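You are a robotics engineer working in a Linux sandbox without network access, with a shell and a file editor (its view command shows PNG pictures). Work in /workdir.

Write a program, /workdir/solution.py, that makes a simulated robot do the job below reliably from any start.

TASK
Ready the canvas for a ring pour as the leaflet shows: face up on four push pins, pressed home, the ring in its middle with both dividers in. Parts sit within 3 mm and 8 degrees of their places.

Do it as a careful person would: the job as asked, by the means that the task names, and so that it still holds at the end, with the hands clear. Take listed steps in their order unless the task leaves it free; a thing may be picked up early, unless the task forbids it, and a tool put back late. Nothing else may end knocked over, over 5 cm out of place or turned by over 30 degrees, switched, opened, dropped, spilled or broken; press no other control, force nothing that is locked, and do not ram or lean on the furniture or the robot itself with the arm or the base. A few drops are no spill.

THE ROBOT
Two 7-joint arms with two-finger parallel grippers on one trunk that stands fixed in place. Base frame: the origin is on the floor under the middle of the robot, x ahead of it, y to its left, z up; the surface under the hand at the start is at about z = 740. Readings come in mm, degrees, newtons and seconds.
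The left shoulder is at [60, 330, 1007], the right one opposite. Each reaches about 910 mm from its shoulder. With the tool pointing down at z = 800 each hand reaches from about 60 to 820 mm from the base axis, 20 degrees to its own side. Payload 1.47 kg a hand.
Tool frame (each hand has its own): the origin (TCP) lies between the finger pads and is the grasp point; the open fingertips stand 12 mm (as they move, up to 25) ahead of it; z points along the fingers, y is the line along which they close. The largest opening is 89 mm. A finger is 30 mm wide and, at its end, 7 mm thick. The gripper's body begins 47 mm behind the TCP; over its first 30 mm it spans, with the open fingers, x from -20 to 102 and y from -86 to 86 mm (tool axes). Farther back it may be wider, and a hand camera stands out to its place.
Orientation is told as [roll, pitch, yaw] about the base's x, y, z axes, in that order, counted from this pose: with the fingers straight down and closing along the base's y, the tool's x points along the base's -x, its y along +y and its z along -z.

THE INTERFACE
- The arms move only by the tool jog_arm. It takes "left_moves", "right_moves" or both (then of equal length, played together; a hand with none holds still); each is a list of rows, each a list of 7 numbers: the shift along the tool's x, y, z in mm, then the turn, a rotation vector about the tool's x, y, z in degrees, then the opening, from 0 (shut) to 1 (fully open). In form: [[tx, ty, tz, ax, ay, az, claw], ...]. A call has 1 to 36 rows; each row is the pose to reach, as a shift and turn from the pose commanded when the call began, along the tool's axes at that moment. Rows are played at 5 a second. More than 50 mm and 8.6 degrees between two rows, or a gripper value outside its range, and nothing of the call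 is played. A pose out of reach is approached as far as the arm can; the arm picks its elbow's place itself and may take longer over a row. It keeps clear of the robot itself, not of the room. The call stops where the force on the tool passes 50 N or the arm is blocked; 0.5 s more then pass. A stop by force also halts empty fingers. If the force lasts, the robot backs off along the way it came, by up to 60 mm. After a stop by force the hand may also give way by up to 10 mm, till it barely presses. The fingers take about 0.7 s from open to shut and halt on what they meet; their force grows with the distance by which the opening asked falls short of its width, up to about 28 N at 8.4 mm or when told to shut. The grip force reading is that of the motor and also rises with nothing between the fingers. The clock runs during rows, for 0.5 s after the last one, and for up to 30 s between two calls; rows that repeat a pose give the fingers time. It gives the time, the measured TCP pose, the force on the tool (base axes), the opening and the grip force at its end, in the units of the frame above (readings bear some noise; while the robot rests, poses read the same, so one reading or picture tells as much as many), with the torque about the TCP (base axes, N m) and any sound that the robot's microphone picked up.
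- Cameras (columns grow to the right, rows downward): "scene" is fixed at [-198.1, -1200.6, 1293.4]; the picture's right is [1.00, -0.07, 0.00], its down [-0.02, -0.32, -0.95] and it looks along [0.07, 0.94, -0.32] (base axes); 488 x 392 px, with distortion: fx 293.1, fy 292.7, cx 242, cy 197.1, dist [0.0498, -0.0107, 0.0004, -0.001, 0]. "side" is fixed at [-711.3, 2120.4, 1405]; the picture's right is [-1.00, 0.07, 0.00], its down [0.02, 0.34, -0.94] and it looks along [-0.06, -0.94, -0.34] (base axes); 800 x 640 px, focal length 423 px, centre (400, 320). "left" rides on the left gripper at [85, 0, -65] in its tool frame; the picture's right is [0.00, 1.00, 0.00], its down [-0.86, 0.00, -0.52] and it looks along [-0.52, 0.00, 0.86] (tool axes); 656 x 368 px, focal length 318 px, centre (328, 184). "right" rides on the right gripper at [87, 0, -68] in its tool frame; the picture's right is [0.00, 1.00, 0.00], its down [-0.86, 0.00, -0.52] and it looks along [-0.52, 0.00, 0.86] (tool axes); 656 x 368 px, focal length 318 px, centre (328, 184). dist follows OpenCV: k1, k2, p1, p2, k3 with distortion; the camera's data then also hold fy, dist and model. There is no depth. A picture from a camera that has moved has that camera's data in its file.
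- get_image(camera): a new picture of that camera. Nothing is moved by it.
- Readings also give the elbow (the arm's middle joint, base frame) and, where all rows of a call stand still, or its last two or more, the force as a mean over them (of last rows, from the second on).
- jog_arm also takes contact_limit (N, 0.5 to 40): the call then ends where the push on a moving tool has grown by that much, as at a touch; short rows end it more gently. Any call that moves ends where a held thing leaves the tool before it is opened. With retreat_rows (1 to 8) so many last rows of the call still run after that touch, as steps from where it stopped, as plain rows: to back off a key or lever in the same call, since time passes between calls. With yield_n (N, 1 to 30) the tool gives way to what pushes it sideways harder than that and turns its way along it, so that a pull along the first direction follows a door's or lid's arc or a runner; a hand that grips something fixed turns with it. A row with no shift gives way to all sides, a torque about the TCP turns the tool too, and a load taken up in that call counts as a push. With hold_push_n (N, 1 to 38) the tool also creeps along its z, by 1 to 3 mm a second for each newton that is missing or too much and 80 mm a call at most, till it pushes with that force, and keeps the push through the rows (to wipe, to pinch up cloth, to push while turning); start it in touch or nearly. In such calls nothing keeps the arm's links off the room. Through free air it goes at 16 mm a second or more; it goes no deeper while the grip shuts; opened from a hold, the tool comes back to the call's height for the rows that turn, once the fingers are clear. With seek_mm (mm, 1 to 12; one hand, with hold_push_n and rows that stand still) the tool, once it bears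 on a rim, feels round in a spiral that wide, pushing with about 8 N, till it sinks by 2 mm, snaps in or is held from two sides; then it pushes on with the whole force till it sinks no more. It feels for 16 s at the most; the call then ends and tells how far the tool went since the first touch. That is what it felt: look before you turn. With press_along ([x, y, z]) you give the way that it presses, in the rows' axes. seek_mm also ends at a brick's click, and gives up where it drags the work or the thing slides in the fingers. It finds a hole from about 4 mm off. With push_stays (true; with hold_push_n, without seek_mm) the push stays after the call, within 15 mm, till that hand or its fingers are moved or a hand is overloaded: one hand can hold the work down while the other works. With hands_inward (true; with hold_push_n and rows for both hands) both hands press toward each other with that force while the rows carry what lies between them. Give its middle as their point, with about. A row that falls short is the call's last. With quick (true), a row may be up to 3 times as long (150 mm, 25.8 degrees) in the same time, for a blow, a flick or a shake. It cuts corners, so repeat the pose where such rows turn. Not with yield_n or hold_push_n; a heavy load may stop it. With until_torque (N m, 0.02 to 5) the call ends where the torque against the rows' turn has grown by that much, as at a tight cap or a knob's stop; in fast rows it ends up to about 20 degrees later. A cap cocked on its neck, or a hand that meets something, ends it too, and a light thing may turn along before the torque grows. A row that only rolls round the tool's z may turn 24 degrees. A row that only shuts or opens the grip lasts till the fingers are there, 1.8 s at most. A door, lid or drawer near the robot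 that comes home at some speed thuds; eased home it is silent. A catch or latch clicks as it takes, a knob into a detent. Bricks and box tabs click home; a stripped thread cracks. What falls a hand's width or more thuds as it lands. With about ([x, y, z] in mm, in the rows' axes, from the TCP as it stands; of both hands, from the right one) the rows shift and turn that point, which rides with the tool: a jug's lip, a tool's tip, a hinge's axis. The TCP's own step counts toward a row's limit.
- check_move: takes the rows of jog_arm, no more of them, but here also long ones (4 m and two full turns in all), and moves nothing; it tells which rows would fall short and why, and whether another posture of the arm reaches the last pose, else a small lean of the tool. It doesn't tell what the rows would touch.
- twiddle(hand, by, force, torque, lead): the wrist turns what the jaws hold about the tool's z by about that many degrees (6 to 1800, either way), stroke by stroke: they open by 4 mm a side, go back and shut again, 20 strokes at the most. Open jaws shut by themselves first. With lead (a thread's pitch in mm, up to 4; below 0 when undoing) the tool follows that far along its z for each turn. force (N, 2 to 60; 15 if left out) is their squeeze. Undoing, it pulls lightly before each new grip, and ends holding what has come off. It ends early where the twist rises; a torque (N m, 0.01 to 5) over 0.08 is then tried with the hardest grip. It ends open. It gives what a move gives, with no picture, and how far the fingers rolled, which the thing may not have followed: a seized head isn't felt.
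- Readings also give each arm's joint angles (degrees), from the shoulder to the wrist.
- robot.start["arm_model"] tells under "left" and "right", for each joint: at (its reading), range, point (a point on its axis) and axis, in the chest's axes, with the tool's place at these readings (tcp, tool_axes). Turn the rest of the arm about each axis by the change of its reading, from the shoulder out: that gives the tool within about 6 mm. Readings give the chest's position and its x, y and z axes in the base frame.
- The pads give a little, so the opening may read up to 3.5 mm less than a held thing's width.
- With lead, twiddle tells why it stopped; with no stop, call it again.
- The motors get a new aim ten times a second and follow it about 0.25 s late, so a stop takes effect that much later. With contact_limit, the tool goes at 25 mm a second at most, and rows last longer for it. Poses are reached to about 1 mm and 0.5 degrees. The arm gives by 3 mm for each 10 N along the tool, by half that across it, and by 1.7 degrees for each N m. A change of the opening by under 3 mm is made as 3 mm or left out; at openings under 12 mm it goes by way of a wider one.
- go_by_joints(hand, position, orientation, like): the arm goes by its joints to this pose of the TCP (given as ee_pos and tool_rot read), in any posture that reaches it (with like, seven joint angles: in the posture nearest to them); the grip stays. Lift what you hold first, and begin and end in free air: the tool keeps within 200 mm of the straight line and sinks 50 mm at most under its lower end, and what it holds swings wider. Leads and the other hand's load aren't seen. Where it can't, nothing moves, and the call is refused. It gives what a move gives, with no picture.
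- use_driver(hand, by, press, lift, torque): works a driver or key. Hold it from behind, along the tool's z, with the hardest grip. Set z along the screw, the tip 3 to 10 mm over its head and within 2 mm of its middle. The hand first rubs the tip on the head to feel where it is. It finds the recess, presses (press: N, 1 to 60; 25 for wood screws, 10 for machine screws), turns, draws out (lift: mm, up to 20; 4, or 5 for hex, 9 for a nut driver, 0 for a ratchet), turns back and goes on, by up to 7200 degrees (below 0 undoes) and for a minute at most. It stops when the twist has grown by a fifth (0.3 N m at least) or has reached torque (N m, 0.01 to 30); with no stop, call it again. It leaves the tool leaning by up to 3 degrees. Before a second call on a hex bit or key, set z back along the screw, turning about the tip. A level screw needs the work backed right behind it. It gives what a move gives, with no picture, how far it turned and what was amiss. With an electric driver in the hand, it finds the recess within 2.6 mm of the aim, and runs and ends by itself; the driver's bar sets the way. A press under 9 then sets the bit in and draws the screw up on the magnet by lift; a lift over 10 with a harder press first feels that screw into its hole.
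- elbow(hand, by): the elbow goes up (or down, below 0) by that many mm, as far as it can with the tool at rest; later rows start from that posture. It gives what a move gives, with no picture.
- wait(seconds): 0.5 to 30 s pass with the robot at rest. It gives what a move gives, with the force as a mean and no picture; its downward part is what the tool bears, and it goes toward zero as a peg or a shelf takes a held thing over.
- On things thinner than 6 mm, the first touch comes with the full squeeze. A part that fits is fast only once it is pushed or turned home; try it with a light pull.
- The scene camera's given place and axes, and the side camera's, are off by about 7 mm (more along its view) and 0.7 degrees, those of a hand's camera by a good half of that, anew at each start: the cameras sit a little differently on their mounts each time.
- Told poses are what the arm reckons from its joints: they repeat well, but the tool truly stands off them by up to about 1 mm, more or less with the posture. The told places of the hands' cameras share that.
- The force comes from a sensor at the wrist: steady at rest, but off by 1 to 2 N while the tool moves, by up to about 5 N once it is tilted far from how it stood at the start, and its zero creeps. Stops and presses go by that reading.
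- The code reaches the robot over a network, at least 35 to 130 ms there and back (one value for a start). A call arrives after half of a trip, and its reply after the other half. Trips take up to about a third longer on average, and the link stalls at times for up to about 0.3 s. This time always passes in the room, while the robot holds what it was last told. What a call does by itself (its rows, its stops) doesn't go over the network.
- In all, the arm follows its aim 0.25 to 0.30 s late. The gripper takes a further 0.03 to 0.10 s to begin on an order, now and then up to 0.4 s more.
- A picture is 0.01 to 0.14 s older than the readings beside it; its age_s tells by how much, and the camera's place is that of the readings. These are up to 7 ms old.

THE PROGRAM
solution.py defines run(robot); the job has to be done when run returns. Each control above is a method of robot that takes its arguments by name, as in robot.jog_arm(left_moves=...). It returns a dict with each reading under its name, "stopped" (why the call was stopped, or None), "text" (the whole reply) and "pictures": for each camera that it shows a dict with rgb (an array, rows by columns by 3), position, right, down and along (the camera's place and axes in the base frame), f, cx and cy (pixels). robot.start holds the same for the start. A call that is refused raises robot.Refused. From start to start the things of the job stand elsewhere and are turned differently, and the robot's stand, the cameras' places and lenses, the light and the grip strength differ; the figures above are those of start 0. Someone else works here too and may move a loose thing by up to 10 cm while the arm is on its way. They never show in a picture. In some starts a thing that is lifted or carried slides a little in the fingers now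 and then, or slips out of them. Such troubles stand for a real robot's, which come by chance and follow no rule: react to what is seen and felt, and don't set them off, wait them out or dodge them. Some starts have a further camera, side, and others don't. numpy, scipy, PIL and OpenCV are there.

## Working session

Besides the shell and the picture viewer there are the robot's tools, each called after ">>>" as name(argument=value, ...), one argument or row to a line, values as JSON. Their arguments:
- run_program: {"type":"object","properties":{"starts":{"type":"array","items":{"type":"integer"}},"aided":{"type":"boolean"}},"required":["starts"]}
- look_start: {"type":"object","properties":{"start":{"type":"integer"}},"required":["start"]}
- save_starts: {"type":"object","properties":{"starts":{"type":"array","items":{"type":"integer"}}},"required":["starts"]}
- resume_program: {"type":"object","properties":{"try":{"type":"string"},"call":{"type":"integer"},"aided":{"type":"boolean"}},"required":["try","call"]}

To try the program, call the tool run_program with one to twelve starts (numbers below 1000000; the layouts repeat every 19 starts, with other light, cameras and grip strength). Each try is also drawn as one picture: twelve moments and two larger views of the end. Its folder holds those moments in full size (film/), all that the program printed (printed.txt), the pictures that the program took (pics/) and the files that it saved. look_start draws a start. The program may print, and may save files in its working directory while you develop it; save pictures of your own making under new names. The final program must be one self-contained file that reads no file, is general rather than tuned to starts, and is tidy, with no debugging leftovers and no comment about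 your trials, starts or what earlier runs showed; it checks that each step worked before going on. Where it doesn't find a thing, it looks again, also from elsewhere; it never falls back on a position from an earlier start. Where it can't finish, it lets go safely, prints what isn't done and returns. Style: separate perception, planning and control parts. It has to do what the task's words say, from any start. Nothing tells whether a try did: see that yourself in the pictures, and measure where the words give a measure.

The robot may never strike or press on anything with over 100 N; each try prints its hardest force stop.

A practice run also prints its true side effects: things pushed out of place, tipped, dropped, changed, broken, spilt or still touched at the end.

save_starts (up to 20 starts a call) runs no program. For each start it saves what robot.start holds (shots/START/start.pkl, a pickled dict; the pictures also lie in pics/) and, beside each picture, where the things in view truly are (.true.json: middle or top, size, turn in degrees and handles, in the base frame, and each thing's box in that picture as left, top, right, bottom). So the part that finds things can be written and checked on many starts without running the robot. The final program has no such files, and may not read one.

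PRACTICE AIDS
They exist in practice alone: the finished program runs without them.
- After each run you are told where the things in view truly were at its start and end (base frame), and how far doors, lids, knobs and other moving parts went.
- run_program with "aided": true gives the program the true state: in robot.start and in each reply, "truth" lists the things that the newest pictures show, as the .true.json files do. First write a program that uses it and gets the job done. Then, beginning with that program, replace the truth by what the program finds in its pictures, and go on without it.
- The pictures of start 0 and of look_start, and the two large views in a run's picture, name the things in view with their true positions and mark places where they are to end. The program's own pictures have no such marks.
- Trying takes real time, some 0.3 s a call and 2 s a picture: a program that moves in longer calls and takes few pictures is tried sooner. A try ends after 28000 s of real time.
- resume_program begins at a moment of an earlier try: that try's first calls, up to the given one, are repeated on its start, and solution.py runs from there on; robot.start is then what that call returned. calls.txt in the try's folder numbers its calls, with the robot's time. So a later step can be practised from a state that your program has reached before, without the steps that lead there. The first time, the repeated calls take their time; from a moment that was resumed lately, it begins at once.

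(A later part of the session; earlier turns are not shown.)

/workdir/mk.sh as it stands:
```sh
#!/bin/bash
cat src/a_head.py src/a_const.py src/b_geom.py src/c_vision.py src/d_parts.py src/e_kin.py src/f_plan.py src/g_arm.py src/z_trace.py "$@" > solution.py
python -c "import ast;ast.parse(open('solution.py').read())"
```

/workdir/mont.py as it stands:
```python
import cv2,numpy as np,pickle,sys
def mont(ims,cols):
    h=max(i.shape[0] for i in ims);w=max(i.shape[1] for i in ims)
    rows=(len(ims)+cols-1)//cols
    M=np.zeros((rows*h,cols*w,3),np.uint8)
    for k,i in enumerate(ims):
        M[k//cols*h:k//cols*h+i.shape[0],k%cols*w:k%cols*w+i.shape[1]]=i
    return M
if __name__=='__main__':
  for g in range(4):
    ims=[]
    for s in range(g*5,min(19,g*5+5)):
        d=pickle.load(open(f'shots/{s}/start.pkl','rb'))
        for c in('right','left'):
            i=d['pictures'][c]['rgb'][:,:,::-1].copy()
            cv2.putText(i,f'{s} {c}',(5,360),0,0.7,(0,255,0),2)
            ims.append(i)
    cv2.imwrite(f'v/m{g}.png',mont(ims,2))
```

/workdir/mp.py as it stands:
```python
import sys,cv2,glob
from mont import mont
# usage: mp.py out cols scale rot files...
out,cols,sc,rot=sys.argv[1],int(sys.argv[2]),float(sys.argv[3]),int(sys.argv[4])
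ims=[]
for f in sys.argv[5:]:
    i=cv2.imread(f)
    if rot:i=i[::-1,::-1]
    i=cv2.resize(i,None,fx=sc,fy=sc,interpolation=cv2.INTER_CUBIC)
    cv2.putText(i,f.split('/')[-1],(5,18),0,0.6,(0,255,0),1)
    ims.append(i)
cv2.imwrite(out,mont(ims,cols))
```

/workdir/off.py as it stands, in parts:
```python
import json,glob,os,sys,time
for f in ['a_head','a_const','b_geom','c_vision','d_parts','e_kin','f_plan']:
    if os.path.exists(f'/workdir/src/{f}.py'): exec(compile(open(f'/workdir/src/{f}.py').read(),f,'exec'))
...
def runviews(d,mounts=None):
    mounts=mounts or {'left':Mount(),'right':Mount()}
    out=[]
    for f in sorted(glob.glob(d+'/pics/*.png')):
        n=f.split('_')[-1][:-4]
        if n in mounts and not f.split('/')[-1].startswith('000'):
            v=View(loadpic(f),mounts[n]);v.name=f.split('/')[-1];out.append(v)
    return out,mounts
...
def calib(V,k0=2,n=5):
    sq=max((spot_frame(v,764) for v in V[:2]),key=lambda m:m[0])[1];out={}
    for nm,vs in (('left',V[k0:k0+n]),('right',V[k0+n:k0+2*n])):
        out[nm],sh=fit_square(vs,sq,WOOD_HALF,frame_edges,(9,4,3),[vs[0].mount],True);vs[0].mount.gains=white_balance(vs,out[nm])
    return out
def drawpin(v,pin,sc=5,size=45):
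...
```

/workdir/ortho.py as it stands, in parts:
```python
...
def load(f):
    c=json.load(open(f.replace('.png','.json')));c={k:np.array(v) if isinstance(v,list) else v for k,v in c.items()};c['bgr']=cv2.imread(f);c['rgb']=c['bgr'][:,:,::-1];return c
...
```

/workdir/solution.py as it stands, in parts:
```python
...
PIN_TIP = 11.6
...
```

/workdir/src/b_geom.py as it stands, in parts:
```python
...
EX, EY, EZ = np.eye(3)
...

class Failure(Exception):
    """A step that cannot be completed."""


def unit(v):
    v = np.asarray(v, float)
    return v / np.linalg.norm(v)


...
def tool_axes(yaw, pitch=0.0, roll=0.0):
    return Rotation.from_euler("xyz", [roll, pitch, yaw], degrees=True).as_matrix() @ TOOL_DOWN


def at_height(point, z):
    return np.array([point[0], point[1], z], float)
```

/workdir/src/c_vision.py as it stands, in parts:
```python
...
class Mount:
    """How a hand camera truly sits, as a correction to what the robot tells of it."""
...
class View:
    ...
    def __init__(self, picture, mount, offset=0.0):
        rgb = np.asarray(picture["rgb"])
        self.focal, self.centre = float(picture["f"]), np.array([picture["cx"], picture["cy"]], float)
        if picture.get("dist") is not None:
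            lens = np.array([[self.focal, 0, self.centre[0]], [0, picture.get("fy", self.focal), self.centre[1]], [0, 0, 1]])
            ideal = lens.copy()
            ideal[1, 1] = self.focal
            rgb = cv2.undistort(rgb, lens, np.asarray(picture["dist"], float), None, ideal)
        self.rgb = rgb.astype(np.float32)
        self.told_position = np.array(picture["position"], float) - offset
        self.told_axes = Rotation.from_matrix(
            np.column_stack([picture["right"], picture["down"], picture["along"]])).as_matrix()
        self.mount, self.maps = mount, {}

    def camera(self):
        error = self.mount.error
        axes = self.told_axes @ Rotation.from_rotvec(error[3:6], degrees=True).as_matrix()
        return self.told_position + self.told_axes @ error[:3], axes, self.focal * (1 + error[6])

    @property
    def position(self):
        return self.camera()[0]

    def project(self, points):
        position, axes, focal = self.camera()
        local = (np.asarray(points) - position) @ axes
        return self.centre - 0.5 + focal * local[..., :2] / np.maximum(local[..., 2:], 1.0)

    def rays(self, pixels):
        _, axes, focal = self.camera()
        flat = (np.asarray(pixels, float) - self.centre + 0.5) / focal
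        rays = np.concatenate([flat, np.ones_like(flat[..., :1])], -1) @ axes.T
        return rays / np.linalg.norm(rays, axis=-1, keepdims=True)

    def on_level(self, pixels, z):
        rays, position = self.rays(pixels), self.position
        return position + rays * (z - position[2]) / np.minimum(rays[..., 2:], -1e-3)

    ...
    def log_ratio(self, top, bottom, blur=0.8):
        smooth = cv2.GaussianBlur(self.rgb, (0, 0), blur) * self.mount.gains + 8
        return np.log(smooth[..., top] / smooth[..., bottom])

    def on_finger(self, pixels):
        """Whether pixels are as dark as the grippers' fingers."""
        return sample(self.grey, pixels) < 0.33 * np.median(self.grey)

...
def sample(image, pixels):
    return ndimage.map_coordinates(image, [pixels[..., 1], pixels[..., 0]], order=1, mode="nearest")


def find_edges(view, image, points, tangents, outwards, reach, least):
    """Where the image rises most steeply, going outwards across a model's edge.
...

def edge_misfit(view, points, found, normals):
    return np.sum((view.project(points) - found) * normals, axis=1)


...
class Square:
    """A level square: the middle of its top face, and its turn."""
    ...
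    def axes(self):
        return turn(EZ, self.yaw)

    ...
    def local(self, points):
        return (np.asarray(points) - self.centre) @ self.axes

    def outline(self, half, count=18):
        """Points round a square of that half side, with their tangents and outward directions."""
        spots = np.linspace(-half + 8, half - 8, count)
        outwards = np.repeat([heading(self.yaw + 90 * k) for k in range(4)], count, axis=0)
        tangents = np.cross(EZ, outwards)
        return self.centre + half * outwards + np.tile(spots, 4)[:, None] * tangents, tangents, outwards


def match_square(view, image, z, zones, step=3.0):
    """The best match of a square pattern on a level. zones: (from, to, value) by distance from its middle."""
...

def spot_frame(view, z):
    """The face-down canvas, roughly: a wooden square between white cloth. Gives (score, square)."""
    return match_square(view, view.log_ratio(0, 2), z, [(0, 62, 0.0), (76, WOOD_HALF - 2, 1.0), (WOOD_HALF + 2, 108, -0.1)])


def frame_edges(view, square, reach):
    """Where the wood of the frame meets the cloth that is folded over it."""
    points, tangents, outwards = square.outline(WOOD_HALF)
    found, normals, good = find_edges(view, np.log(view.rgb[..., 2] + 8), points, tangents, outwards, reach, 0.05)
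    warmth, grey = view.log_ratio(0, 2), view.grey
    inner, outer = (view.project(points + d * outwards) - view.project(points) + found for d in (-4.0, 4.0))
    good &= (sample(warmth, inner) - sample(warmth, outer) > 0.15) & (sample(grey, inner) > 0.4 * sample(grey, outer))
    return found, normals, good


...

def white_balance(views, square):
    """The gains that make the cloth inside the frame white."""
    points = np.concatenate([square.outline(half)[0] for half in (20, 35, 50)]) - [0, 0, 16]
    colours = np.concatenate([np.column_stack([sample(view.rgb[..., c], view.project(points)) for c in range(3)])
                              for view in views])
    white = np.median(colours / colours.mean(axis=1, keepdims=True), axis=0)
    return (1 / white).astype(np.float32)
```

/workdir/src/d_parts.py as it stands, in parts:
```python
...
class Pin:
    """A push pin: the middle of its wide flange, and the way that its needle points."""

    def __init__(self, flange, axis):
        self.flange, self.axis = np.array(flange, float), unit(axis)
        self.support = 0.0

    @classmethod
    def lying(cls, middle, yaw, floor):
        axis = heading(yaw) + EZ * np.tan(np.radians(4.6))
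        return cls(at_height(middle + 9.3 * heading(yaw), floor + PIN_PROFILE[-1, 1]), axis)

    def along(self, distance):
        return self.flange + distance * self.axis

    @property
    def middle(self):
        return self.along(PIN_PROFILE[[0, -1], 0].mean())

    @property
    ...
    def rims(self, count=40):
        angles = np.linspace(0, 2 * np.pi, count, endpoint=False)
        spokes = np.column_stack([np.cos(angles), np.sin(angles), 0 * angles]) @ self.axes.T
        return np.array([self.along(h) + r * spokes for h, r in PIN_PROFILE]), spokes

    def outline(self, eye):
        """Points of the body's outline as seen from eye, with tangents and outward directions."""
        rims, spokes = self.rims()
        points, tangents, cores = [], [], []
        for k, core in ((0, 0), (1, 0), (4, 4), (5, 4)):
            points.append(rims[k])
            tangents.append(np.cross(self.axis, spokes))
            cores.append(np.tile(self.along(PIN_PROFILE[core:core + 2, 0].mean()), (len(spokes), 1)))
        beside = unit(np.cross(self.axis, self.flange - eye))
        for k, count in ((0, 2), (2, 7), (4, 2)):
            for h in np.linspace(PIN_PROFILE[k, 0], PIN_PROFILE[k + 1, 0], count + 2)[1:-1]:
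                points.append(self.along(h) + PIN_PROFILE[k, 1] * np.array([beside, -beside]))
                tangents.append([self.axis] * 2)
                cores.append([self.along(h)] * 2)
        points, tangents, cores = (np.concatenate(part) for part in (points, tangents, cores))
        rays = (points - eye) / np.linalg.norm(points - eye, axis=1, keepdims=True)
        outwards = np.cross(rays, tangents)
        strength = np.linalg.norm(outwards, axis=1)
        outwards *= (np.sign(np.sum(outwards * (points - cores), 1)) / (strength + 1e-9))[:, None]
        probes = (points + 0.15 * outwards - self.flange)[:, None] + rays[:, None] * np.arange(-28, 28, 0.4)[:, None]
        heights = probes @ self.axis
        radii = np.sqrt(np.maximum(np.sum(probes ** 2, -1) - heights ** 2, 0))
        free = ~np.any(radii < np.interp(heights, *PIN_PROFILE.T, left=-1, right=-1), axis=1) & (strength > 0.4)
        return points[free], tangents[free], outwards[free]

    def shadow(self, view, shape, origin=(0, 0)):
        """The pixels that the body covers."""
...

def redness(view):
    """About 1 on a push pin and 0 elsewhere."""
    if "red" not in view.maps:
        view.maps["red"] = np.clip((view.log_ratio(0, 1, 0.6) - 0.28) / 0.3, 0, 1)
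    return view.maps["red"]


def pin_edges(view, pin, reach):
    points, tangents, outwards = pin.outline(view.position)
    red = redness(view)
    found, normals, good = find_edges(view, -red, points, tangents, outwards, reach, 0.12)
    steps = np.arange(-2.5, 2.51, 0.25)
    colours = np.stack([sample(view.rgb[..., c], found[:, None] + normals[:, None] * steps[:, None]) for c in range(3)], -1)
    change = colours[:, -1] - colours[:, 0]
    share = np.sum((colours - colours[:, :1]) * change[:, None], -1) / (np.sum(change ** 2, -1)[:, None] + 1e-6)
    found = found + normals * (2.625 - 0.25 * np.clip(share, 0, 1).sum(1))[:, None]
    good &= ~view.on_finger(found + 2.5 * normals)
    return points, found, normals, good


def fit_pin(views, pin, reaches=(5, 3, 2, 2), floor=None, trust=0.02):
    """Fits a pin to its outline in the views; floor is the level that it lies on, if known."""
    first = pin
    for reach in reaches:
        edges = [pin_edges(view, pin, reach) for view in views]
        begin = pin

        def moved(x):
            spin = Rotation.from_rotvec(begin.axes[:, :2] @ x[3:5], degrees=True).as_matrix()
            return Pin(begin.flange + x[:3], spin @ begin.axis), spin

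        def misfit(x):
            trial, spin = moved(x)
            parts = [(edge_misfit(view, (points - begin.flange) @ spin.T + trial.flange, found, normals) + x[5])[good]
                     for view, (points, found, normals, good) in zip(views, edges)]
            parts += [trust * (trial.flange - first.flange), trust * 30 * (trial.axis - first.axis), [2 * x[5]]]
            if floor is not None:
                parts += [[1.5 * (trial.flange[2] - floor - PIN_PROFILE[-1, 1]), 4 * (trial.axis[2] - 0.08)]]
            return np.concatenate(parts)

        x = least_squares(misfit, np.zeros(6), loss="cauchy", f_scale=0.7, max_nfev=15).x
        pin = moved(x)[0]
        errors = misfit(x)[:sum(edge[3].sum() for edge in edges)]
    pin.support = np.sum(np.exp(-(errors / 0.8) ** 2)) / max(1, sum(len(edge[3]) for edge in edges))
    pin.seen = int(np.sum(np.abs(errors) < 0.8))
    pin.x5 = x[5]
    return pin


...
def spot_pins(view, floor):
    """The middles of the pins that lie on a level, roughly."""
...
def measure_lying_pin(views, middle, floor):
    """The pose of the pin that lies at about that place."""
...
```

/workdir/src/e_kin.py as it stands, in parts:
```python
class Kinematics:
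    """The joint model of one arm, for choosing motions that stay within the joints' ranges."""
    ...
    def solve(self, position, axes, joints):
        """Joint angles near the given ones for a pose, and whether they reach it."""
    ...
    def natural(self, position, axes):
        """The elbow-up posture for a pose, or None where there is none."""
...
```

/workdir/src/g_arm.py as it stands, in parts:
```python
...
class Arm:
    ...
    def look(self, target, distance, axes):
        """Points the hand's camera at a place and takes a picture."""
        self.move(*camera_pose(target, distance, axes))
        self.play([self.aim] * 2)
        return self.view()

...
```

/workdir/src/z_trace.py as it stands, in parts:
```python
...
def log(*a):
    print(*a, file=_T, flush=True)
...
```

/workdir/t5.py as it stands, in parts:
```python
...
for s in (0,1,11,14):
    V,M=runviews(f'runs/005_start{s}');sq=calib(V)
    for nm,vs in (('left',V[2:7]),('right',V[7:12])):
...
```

View /workdir/v/a.png

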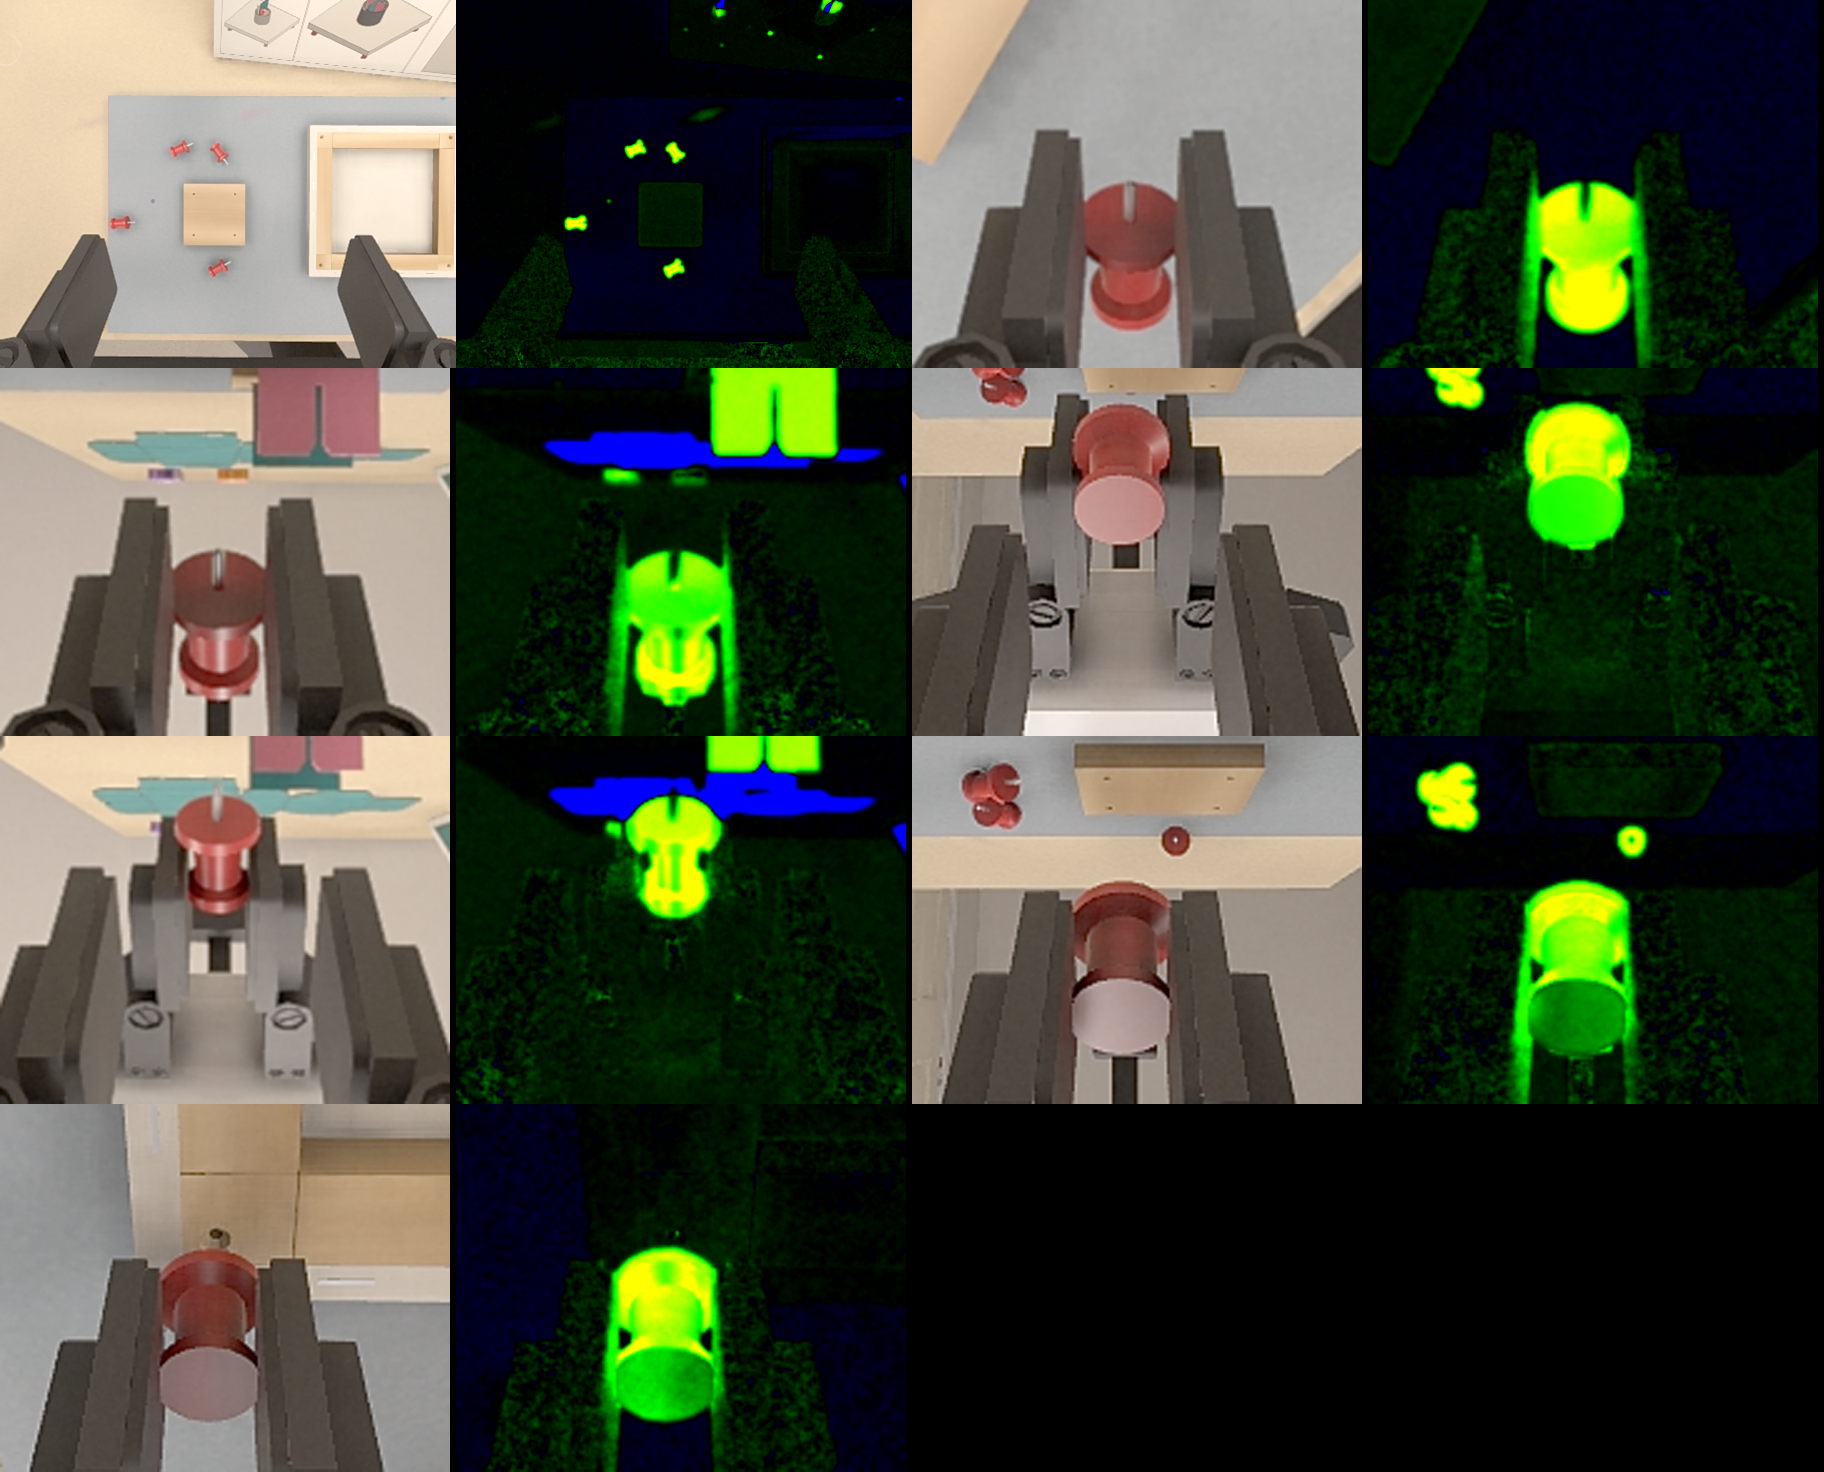

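```bash
cd /workdir && python - <<'E'
s=open('src/d_parts.py').read()
a=s.index('def redness');b=s.index('def fit_pin')
s=s[:a]+'''def redness(view):
    """About 0 on board, wood, cloth and fingers, and 1 on a push pin where it doesn't shine."""
    if "red" not in view.maps:
        view.maps["red"] = np.clip((view.log_ratio(0, 1, 0.6) + 0.6 * view.log_ratio(2, 1, 0.6) - 0.02) / 0.45, 0, 1)
    return view.maps["red"]


def colour_step(view, found, normals):
    """Moves edge pixels to where the colour is half way between that of the two sides."""
    steps = np.arange(-2.5, 2.51, 0.25)
    colours = view.colours(found[:, None] + normals[:, None] * steps[:, None])
    change = colours[:, -1] - colours[:, 0]
    share = np.sum((colours - colours[:, :1]) * change[:, None], -1) / (np.sum(change ** 2, -1)[:, None] + 1e-6)
    return found + normals * (2.625 - 0.25 * np.clip(share, 0, 1).sum(1))[:, None]


def pin_edges(view, pin, reach):
    """The points of the outline that no finger covers or backs, and the edges found for them."""
    points, tangents, outwards = pin.outline(view.position)
    found, normals, good = find_edges(view, -redness(view), points, tangents, outwards, reach, 0.05)
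    found = colour_step(view, found, normals)
    free = ~view.on_finger(np.where(good[:, None], found, view.project(points)) + 2.5 * normals)
    return points[free], found[free], normals[free], good[free]


'''+s[b:]
open('src/d_parts.py','w').write(s)
s=open('src/c_vision.py').read()
s=s.replace('''    def on_finger(self''','''    def colours(self, pixels):
        return np.stack([sample(self.rgb[..., c], pixels) for c in range(3)], -1)

    def on_finger(self''')
s=s.replace('''    colours = np.concatenate([np.column_stack([sample(view.rgb[..., c], view.project(points)) for c in range(3)])
                              for view in views])''','''    colours = np.concatenate([view.colours(view.project(points)) for view in views])''')
open('src/c_vision.py','w').write(s)
E
cat > t7.py <<'E'
from off import *
data=[]
for s in (0,1,11,14):
    V,M=runviews(f'runs/005_start{s}');sq=calib(V)
    off=sq['left'].centre[2]-764
    for k in range(4):
        vs=V[12+2*k:14+2*k]
        c=[p for p in spot_pins(vs[0],746)]
        if not c: print('none',s,k);continue
        mid=min(c,key=lambda p:np.linalg.norm(vs[0].project(p)-vs[0].centre))
        p=measure_lying_pin(vs[:1],mid,746+off);p=fit_pin(vs,p)
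        print(s,k,p.flange-[0,0,off],p.axis,round(p.support,2),p.seen,round(p.x5,2))
        if p.support>0.6:data.append((vs,p))
# residual by part
R={}
for vs,p in data:
    for v in vs:
        pts,f,n,g=pin_edges(v,p,2);e=-edge_misfit(v,pts,f,n)*np.linalg.norm(p.flange-v.position)/v.focal
        h=(pts-p.flange)@p.axis
        ax=v.project(pts+p.axis*.1)-v.project(pts);ax/=np.linalg.norm(ax,axis=1,keepdims=True);c=np.sum(ax*n,1)
        for hh,cc,ee in zip(h[g],c[g],e[g]):
            if abs(ee)<1.5:R.setdefault((round(hh,0),int(np.round(cc*1.3))),[]).append(ee)
for k in sorted(R): print(k,len(R[k]),round(np.median(R[k]),2),round(np.std(R[k]),2))
cv2.imwrite('v/a.png',mont([drawpin(v,p,5,36) for vs,p in data[::2] for v in vs],4))
E
python t7.py
cat > t8.py <<'E'
from off import *
d=pickle.load(open('shots/0/start.pkl','rb'));K=Kinematics(d,'left');print(K.limits)
for z in (772,850,900,950):
    print(z,[(r,None if (q:=K.natural(np.array([60+r,330,z]),tool_axes(180))) is None else (int(q[1]),int(q[3]),int(q[5]))) for r in (180,200,220,250,280,310)])
rs=[]
for s in range(19):
    P=set()
    for f in glob.glob(f'shots/{s}/pics/*.true.json'):
        for t in json.load(open(f))['things']:
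            if t['name']=='push pin':P.add(tuple(t['centre']))
            if t['name']=='primed canvas':C=t['centre']
    print(s,C[:2],[(int(p[0]-C[0]),int(p[1]-C[1]),int(np.hypot(p[0]-60,p[1]-330))) for p in P])
E
python t8.py
```

```text
0 0 [332.23 206.9  755.23] [ 0.49 -0.87  0.07] 0.83 143 0.02
0 1 [495.49 259.84 755.15] [ 0.39 -0.92  0.09] 0.84 134 0.01
0 2 [480.04 208.42 755.59] [-0.8 -0.6  0.1] 0.81 117 -0.07
0 3 [390.44 340.76 754.98] [ 0.09 -0.99  0.08] 0.87 138 -0.02
1 0 [286.62 156.23 754.33] [ 0.8   0.6  -0.02] 0.44 57 -0.22
1 1 [323.14 229.21 754.23] [ 0.99 -0.09  0.08] 0.82 134 0.14
1 2 [467.76 -43.   754.27] [-0.69 -0.72  0.08] 0.82 128 0.36
1 3 [380.95 418.79 753.95] [-0.14  0.99  0.07] 0.81 105 0.42
11 0 [315.59 -40.11 755.72] [-0.36 -0.93  0.07] 0.75 133 0.07
11 1 [401.19 -19.25 754.06] [ 0.06 -1.    0.07] 0.63 111 0.09
11 2 [471.09 -12.59 756.33] [0.29 0.95 0.09] 0.75 101 -0.08
11 3 [508.32  67.44 753.32] [ 0.97 -0.12  0.19] 0.44 66 0.4
14 0 [316.16 144.17 753.74] [-0.91 -0.4   0.07] 0.83 113 0.28
14 1 [394.95 199.89 754.09] [-0.06  1.    0.08] 0.77 100 0.49
14 2 [350.53  92.18 754.26] [-0.87  0.49  0.08] 0.84 120 0.32
14 3 [509.55 148.27 755.57] [0.67 0.73 0.1 ] 0.75 89 0.18
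(np.float64(-20.0), -1) 447 0.12 0.2
(np.float64(-20.0), 0) 36 -0.09 0.26
(np.float64(-19.0), 0) 52 -0.08 0.15
(np.float64(-18.0), 0) 52 -0.08 0.16
(np.float64(-17.0), -1) 1 0.25 0.0
(np.float64(-17.0), 0) 34 -0.1 0.15
(np.float64(-17.0), 1) 83 -0.23 0.19
(np.float64(-14.0), 0) 51 0.12 0.28
(np.float64(-12.0), 0) 51 0.16 0.26
(np.float64(-11.0), 0) 51 0.21 0.28
(np.float64(-10.0), 0) 26 0.28 0.32
(np.float64(-9.0), 0) 26 0.25 0.22
(np.float64(-8.0), 0) 52 0.3 0.28
(np.float64(-7.0), 0) 51 0.37 0.28
(np.float64(-5.0), 0) 41 0.45 0.26
(np.float64(-2.0), -1) 124 -0.2 0.23
(np.float64(-2.0), 0) 17 -0.14 0.1
(np.float64(-1.0), 0) 54 -0.09 0.13
(np.float64(1.0), 0) 54 -0.07 0.15
(np.float64(2.0), 0) 9 -0.06 0.08
(np.float64(2.0), 1) 469 0.11 0.2
[[-175.  175.]
 [-116.  118.]
 [-175.  175.]
 [  -3.  181.]
 [-175.  175.]
 [ -95.  178.]
 [-175.  175.]]
772 [(180, (-39, 186, 32)), (200, (-30, 182, 27)), (220, (-24, 178, 25)), (250, (-16, 173, 23)), (280, (-10, 167, 22)), (310, (-4, 161, 23))]
850 [(180, (-62, 180, 61)), (200, (-53, 177, 55)), (220, (-45, 174, 51)), (250, (-35, 169, 46)), (280, (-27, 163, 43)), (310, (-20, 158, 41))]
900 [(180, (-65, 173, 72)), (200, (-58, 170, 67)), (220, (-51, 168, 63)), (250, (-42, 163, 58)), (280, (-34, 159, 55)), (310, (-26, 154, 52))]
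950 [(180, (-66, 165, 80)), (200, (-59, 163, 76)), (220, (-54, 160, 73)), (250, (-45, 157, 68)), (280, (-38, 152, 65)), (310, (-30, 148, 62))]
0 [422.0, -10.0] [(-92, 221, 295), (62, 221, 440), (72, 274, 438), (-32, 355, 330)]
1 [472.0, 90.0] [(-153, 139, 277), (-90, 324, 332), (-188, 65, 284), (-1, -130, 553)]
2 [472.0, 40.0] [(-39, 345, 377), (-132, 19, 389), (-178, 76, 317), (63, 157, 493)]
3 [465.0, -21.0] [(-77, 221, 352), (-12, 351, 393), (-114, 328, 291), (-20, 307, 387)]
4 [465.0, 82.0] [(31, 325, 442), (-138, 26, 347), (-145, -35, 384), (-135, 260, 270)]
5 [472.0, -60.0] [(114, 223, 551), (3, 333, 418), (-4, 158, 469), (131, 122, 605)]
6 [516.0, -128.0] [(73, 315, 547), (-136, 215, 401), (-14, 318, 463), (-149, 150, 434)]
7 [470.0, 2.0] [(70, 172, 504), (103, 165, 538)]
8 [414.0, -71.0] [(-141, 274, 247), (-153, 96, 365), (36, 346, 393), (-69, 341, 291)]
9 [513.0, -3.0] [(42, 305, 495), (75, 153, 557), (73, 191, 544), (-110, 195, 369)]
10 [466.0, -101.0] [(-21, 136, 485), (40, 179, 512), (-163, 145, 375), (72, 241, 514)]
11 [463.0, -163.0] [(-146, 127, 447), (43, 231, 517), (7, 147, 536), (-62, 147, 485)]
12 [422.0, -10.0] [(101, 269, 468), (-87, 201, 308), (58, 244, 430)]
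13 [472.0, -60.0] [(-108, 143, 391), (-25, 169, 445), (-102, 327, 316), (39, 275, 465)]
14 [468.0, -75.0] [(38, 220, 482), (-114, 165, 379), (-73, 271, 360), (-148, 221, 318)]
15 [461.0, 85.0] [(-123, 196, 282), (128, 146, 538), (113, 223, 514)]
16 [472.0, -60.0] [(101, 153, 565), (65, 127, 544)]
17 [422.0, -10.0] [(-93, 164, 321), (-85, 260, 288), (-142, 51, 363), (-165, 191, 247)]
18 [472.0, 90.0] [(98, 129, 521), (-144, 129, 290), (85, 182, 500), (61, 308, 477)]
```

View /workdir/v/a.png

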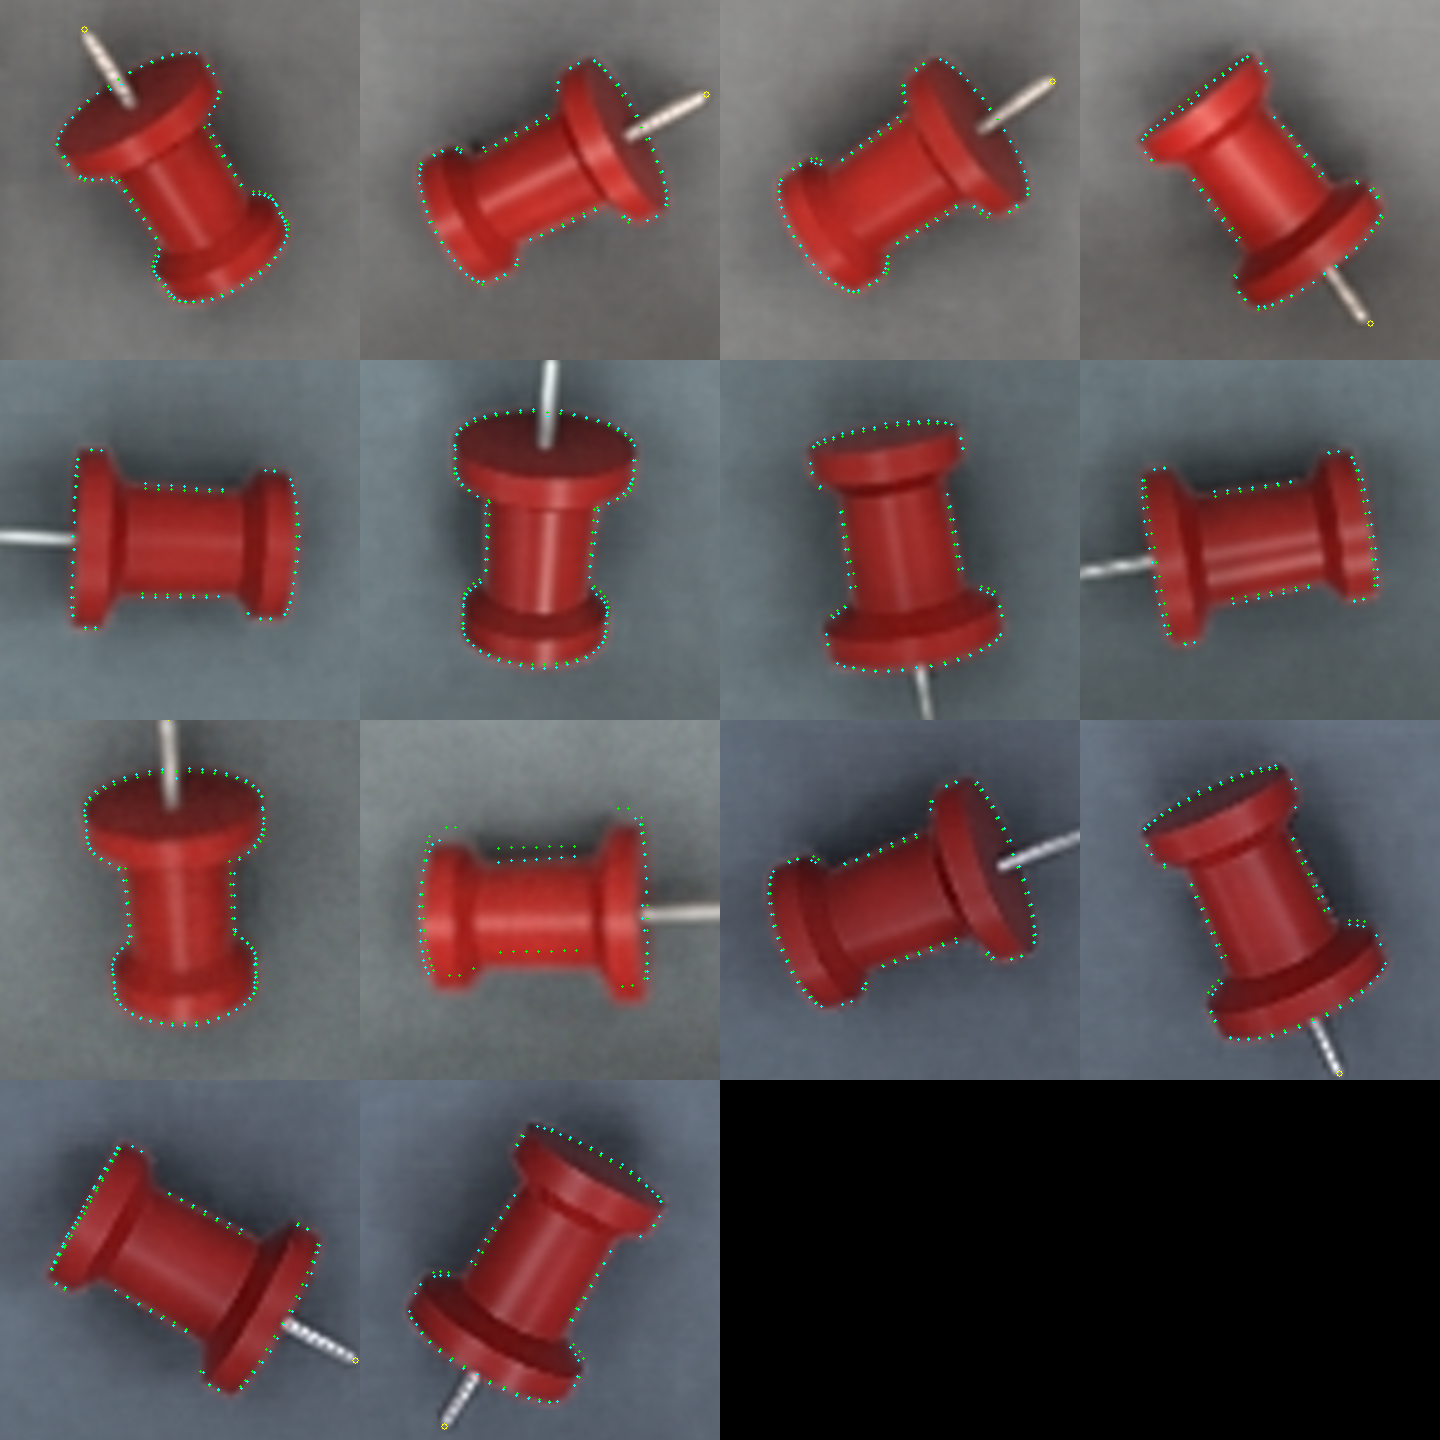

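```bash
cd /workdir && cat > src/a_const.py <<'E'
# The things of the job
TABLE_Z, BOARD_Z = 740.0, 746.0
BOARD_HALF = np.array([167.5, 380.0])
BLOCK_HALF, BLOCK_HEIGHT = 44.0, 16.0
BLOCK_ON_BOARD = 230.0                      # how far the wooden block stands left of the board's middle
CANVAS_HALF, CANVAS_HEIGHT = 101.6, 18.0
WOOD_HALF, WELL_HALF, HOLE_HALF = 92.6, 73.5, 86.3
CLOTH = 1.5
PIN_PROFILE = np.array([[-20.5, 7.95], [-17.6, 7.95], [-15.2, 5.7],    # (place on the axis, radius), head first
                        [-4.0, 6.0], [-1.55, 9.45], [1.55, 9.45]])
PIN_HEAD, (PIN_SEAT, PIN_RADIUS), PIN_TIP = PIN_PROFILE[0, 0], PIN_PROFILE[-1], 11.55
PIN_LENGTH = PIN_SEAT - PIN_HEAD            # what stands out of the frame
RING_RADIUS, RING_HEIGHT = 29.0, 46.0
DIVIDER_HALF, DIVIDER_HEIGHT = 25.5, 60.0

# The grippers
FULL_OPENING = 89.0
PAD_HALF = 15.0
FINGER_REACH = np.array([[0, 19, 30, 45, 60, 70, 89], [24.5, 25.3, 25.1, 23.7, 21.2, 18.8, 12.5]])
CAMERA_PLACE = np.array([86.0, 0.0, -66.5])
CAMERA_SIGHT = np.array([-0.517, 0.0, 0.856])
TRAVEL_Z = 880.0


E
python - <<'E'
s=open('src/b_geom.py').read()
s=s.replace('''class Failure(Exception):
    """A step that cannot be completed."""
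''','''class Miss(Exception):
    """A step went wrong, and may be tried again after a new look."""
''')
s+='''

def level(v):
    return unit(at_height(v, 0.0))


def gap(a, b):
    """The distance between two places, seen from above."""
    return np.linalg.norm((np.asarray(a) - b)[..., :2], axis=-1)


'''
open('src/b_geom.py','w').write(s)

s=open('src/c_vision.py').read()
a=s.index('def frame_edges');b=s.index('def white_balance')
s=s[:a]+'''def spot_block(view):
    """The wooden block on the blue board, roughly. Gives (score, square)."""
    return match_square(view, view.log_ratio(2, 1), BOARD_Z + BLOCK_HEIGHT,
                        [(0, BLOCK_HALF - 2, 0.0), (BLOCK_HALF + 6, BLOCK_HALF + 26, 1.0)])


def frame_edges(view, square, reach):
    """Where the wood of the frame meets the cloth that is folded over it."""
    points, tangents, outwards = square.outline(WOOD_HALF)
    found, normals, good = find_edges(view, np.log(view.rgb[..., 2] + 8), points, tangents, outwards, reach, 0.05)
    warmth, grey = view.log_ratio(0, 2), view.grey
    inner, outer = (view.project(points + d * outwards) - view.project(points) + found for d in (-4.0, 4.0))
    good &= (sample(warmth, inner) - sample(warmth, outer) > 0.15) & (sample(grey, inner) > 0.4 * sample(grey, outer))
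    return square.local(points), found, normals, good


def edges_on_board(view, square, reach, half, height):
    """The outline of a box against the board: its far top edges and its near bottom edges."""
    points, tangents, outwards = square.outline(half)
    points[np.sum((view.position - points) * outwards, 1) > 0, 2] -= height
    blueness = view.log_ratio(2, 0)
    found, normals, good = find_edges(view, blueness, points, tangents, outwards, reach, 0.025)
    found = colour_step(view, found, normals)
    good &= (sample(blueness, found + 4 * normals) > 0.1) & ~view.on_finger(found - 3 * normals)
    return square.local(points), found, normals, good


def block_edges(view, square, reach):
    return edges_on_board(view, square, reach, BLOCK_HALF, BLOCK_HEIGHT)


def fit_square(views, square, edges_of, reaches=(7, 3), mounts=(), free_height=False):
    """Fits a square, and the given mounts with it, to its edges in the views.

    Gives the square and the share of its outline that was seen where it should be.
    """
    for reach in reaches:
        edges = [edges_of(view, square, reach) for view in views]
        begin = square

        def misfit(x):
            for k, mount in enumerate(mounts):
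                mount.error = x[4 + 7 * k:11 + 7 * k].copy()
            trial = Square(begin.centre + x[:3], begin.yaw + x[3])
            parts = [edge_misfit(view, trial.centre + points @ trial.axes.T, found, normals)[good]
                     for view, (points, found, normals, good) in zip(views, edges)]
            parts += [mount.error / Mount.SPREAD for mount in mounts]
            return np.concatenate(parts + [x[:4] * [0.02, 0.02, 0.02 if free_height else 100.0, 0.02]])

        guess = np.concatenate([np.zeros(4)] + [mount.error for mount in mounts])
        scale = np.concatenate([np.ones(4)] + [Mount.SPREAD for _ in mounts])
        x = least_squares(misfit, guess, loss="soft_l1", f_scale=0.7, x_scale=scale).x
        errors = misfit(x)[:sum(edge[3].sum() for edge in edges)]
        square = Square(begin.centre + x[:3], begin.yaw + x[3])
    return square, np.sum(np.abs(errors) < 1.2) / sum(len(edge[3]) for edge in edges)


'''+s[b:]
s=s.replace('''def spot_frame(view, z):''','''def spot_frame(view):''').replace('''    return match_square(view, view.log_ratio(0, 2), z, [(0, 62, 0.0), (76, WOOD_HALF - 2, 1.0), (WOOD_HALF + 2, 108, -0.1)])''','''    return match_square(view, view.log_ratio(0, 2), BOARD_Z + CANVAS_HEIGHT,
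                        [(0, WELL_HALF - 12, 0.0), (WELL_HALF + 2, WOOD_HALF - 2, 1.0), (WOOD_HALF + 2, 108, -0.1)])''')
s=s.replace('''def edge_misfit(''','''def colour_step(view, found, normals):
    """Moves edge pixels to where the colour is half way between that of the two sides."""
    steps = np.arange(-2.5, 2.51, 0.25)
    colours = view.colours(found[:, None] + normals[:, None] * steps[:, None])
    change = colours[:, -1] - colours[:, 0]
    share = np.sum((colours - colours[:, :1]) * change[:, None], -1) / (np.sum(change ** 2, -1)[:, None] + 1e-6)
    return found + normals * (2.625 - 0.25 * np.clip(share, 0, 1).sum(1))[:, None]


def edge_misfit(''')
s=s.replace('''    def outline(self, half, count=18):''','''    def within(self, point, half):
        return bool(np.all(np.abs(self.local(point)[:2]) < half))

    def top(self, half, inner=-1.0):
        """Points all over a top face of that half size, leaving out a hole of the half size inner."""
        ticks = [np.linspace(-h, h, int(h / 2) + 2) for h in np.broadcast_to(half, 2)]
        grid = np.stack(np.meshgrid(*ticks, [0.0]), -1).reshape(-1, 3)
        return self.centre + grid[np.abs(grid).max(1) > inner] @ self.axes.T

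    def outline(self, half, count=18):''')
s=s.replace('''        self.mount, self.maps = mount, {}
''','''        self.grey = self.rgb.mean(axis=2)
        self.mount, self.maps = mount, {}
''').replace('''
    @property
    def grey(self):
        return self.rgb.mean(axis=2)
''','')
s=s.replace('''    def rays(self, pixels):''','''    def scale(self, point):
        """Pixels to a mm at that place."""
        return self.focal / np.linalg.norm(point - self.position)

    def rays(self, pixels):''')
open('src/c_vision.py','w').write(s)

s=open('src/d_parts.py').read()
a=s.index('def colour_step');b=s.index('def pin_edges');s=s[:a]+s[b:]
s=s.replace("self.support = 0.0\n","self.support = 0.0    # how much of its outline the last fit found\n")
s=s.replace("floor + PIN_PROFILE[-1, 1]), axis)","floor + PIN_RADIUS), axis)")
s=s.replace("return self.along(PIN_PROFILE[[0, -1], 0].mean())","return self.along((PIN_HEAD + PIN_SEAT) / 2)")
s=s.replace("points.append(self.along(h) + PIN_PROFILE[k, 1] * np.array([beside, -beside]))","points.append(self.along(h) + np.interp(h, *PIN_PROFILE.T) * np.array([beside, -beside]))")
s=s.replace('''    def outline(self, eye):''','''    def surface(self):
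        needle = [self.along(h) for h in np.linspace(PIN_SEAT, PIN_TIP, 5)]
        return np.concatenate([self.rims(16)[0].reshape(-1, 3), needle])

    def outline(self, eye):''')
s=s.replace('''    def along(self, distance):''','''    @classmethod
    def seated(cls, hole):
        return cls(hole + PIN_SEAT * EZ, -EZ)

    def along(self, distance):''')
a=s.index('def fit_pin')
s=s[:a]+'''def fit_pin(views, pin, reaches=(5, 3, 2, 2), floor=None):
    """Fits a pin to its outline in the views; floor is the level that it lies on, if known."""
    first = pin
    for reach in reaches:
        edges = [pin_edges(view, pin, reach) for view in views]
        begin = pin

        def moved(x):
            spin = Rotation.from_rotvec(begin.axes[:, :2] @ x[3:5], degrees=True).as_matrix()
            return Pin(begin.flange + x[:3], spin @ begin.axis), spin

        def misfit(x):
            trial, spin = moved(x)
            return np.concatenate([edge_misfit(view, (points - begin.flange) @ spin.T + trial.flange, found, normals)[good]
                                   for view, (points, found, normals, good) in zip(views, edges)])

        def cost(x):
            trial, errors = moved(x)[0], misfit(x)
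            parts = [np.sign(errors) * 0.7 * np.sqrt(np.log1p((errors / 0.7) ** 2)),
                     0.05 * (trial.flange - first.flange), 1.5 * (trial.axis - first.axis)]
            if floor is not None:
                parts += [[trial.flange[2] - floor - PIN_RADIUS, 4 * (trial.axis[2] - 0.08)]]
            return np.concatenate(parts)

        x = least_squares(cost, np.zeros(5), max_nfev=15).x
        pin = moved(x)[0]
    pin.support = np.sum(np.exp(-(misfit(x) / 0.8) ** 2)) / max(20 * len(views), sum(len(edge[3]) for edge in edges))
    return pin


def match_pin(view, pin, reach, red=None):
    """Slides a pin across the view by up to reach mm, onto the red. Gives (score, pin)."""
    red = redness(view) if red is None else red
    spot, scale = view.project(pin.middle), view.scale(pin.middle)
    size, reach = int(27 * scale) + 4, int(reach * scale) + 1
    corner = np.round(spot).astype(int) - size
    body = pin.shadow(view, (2 * size + 1,) * 2, corner).astype(np.float32)
    halo = cv2.dilate(body, np.ones((2 * (size // 10) + 3,) * 2)) - body
    window = cv2.warpAffine(red.astype(np.float32), np.float32([[1, 0, reach - corner[0]], [0, 1, reach - corner[1]]]),
                            (2 * (size + reach) + 1,) * 2)
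    score = cv2.matchTemplate(window, (body - 0.7 * halo) / max(body.sum(), 1), cv2.TM_CCORR)
    i, j = np.unravel_index(np.argmax(score), score.shape)
    middle = view.position + view.rays(spot + [j - reach, i - reach]) * view.focal / scale
    return float(score[i, j]), Pin(pin.flange + middle - pin.middle, pin.axis)


def triangulate_pin(views, pin, reach):
    """The pose of a pin that is within reach of the given one, from two or more views."""
    normal, target = 0.01 * np.eye(3), 0.01 * pin.middle
    for view in views:
        middle = match_pin(view, pin, reach)[1].middle
        ray = unit(middle - view.position)
        across = np.eye(3) - np.outer(ray, ray)
        normal, target = normal + across, target + across @ middle
    found = Pin(pin.flange + np.linalg.solve(normal, target) - pin.middle, pin.axis)
    return max((fit_pin(views, guess) for guess in (pin, found)), key=lambda fit: fit.support)


def spot_pins(view, scene):
    """The middles of the pins in a view that aren't in the frame, roughly."""
    red, blue, spots = redness(view).copy(), view.log_ratio(2, 1), []
    count, labels = cv2.connectedComponents((red > 0.6).astype(np.uint8))
    for label in range(1, count):
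        if np.median(blue[labels == label] - 0.1 * view.log_ratio(0, 1)[labels == label]) > 0.05:
            red[labels == label] = 0
    for pin in scene.seated_pins():
        red[cv2.dilate(pin.shadow(view, red.shape), np.ones((5, 5))) > 0] = 0
    for _ in range(12):
        depth = cv2.distanceTransform((red > 0.6).astype(np.uint8), cv2.DIST_L2, 3)
        pixel = np.array(np.unravel_index(np.argmax(depth), depth.shape)[::-1], float)
        floor = scene.floor(view.on_level(pixel, BOARD_Z + PIN_RADIUS))
        middle = view.on_level(pixel, floor + PIN_RADIUS)
        if depth.max() < 2:
            break
        score, pin = max((match_pin(view, Pin.lying(middle, yaw, floor), 12, red) for yaw in range(0, 360, 30)),
                         key=lambda match: match[0])
        red[cv2.dilate(pin.shadow(view, red.shape), np.ones((3, 3))) > 0] = 0
        cv2.circle(red, tuple(int(v) for v in pixel), 2, 0, -1)
        if score > 0.55 and scene.board.within(middle, BOARD_HALF + 120):
            spots.append(view.on_level(view.project(pin.middle), floor + PIN_RADIUS))
    return spots


def measure_loose_pin(views, middle, floor):
    """The pose of the pin that the first view shows at about that place."""
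    matches = sorted((match_pin(views[0], Pin.lying(middle, yaw, floor), 6) for yaw in range(0, 360, 15)),
                     key=lambda match: -match[0])
    best = matches[0][1]
    other_way = next(pin for _, pin in matches if pin.axis @ best.axis < -0.7)
    on_head = Pin(at_height(middle, floor - PIN_HEAD), EZ)
    guesses = [fit_pin(views[:1], pin, (5, 3), floor) for pin in (best, other_way)] + [on_head]
    return max((triangulate_pin(views, pin, 10) for pin in guesses), key=lambda pin: pin.support)


'''
open('src/d_parts.py','w').write(s)
s=open('off.py').read()
s=s.replace("spot_frame(v,764)","spot_frame(v)").replace("fit_square(vs,sq,WOOD_HALF,frame_edges","fit_square(vs,sq,frame_edges").replace("'d_parts',","'d_parts','d_ring',")
open('off.py','w').write(s)
E
P=runs/005_start; python mp.py v/a.png 2 1 0 $(ls ${P}0/pics/*.png | tail -5) $(ls ${P}14/pics/*.png | tail -5) $(ls ${P}0/pics/*right.png | sed -n 2p) $(ls ${P}14/pics/*right.png | sed -n 2p)
```

```text
(no output)
```

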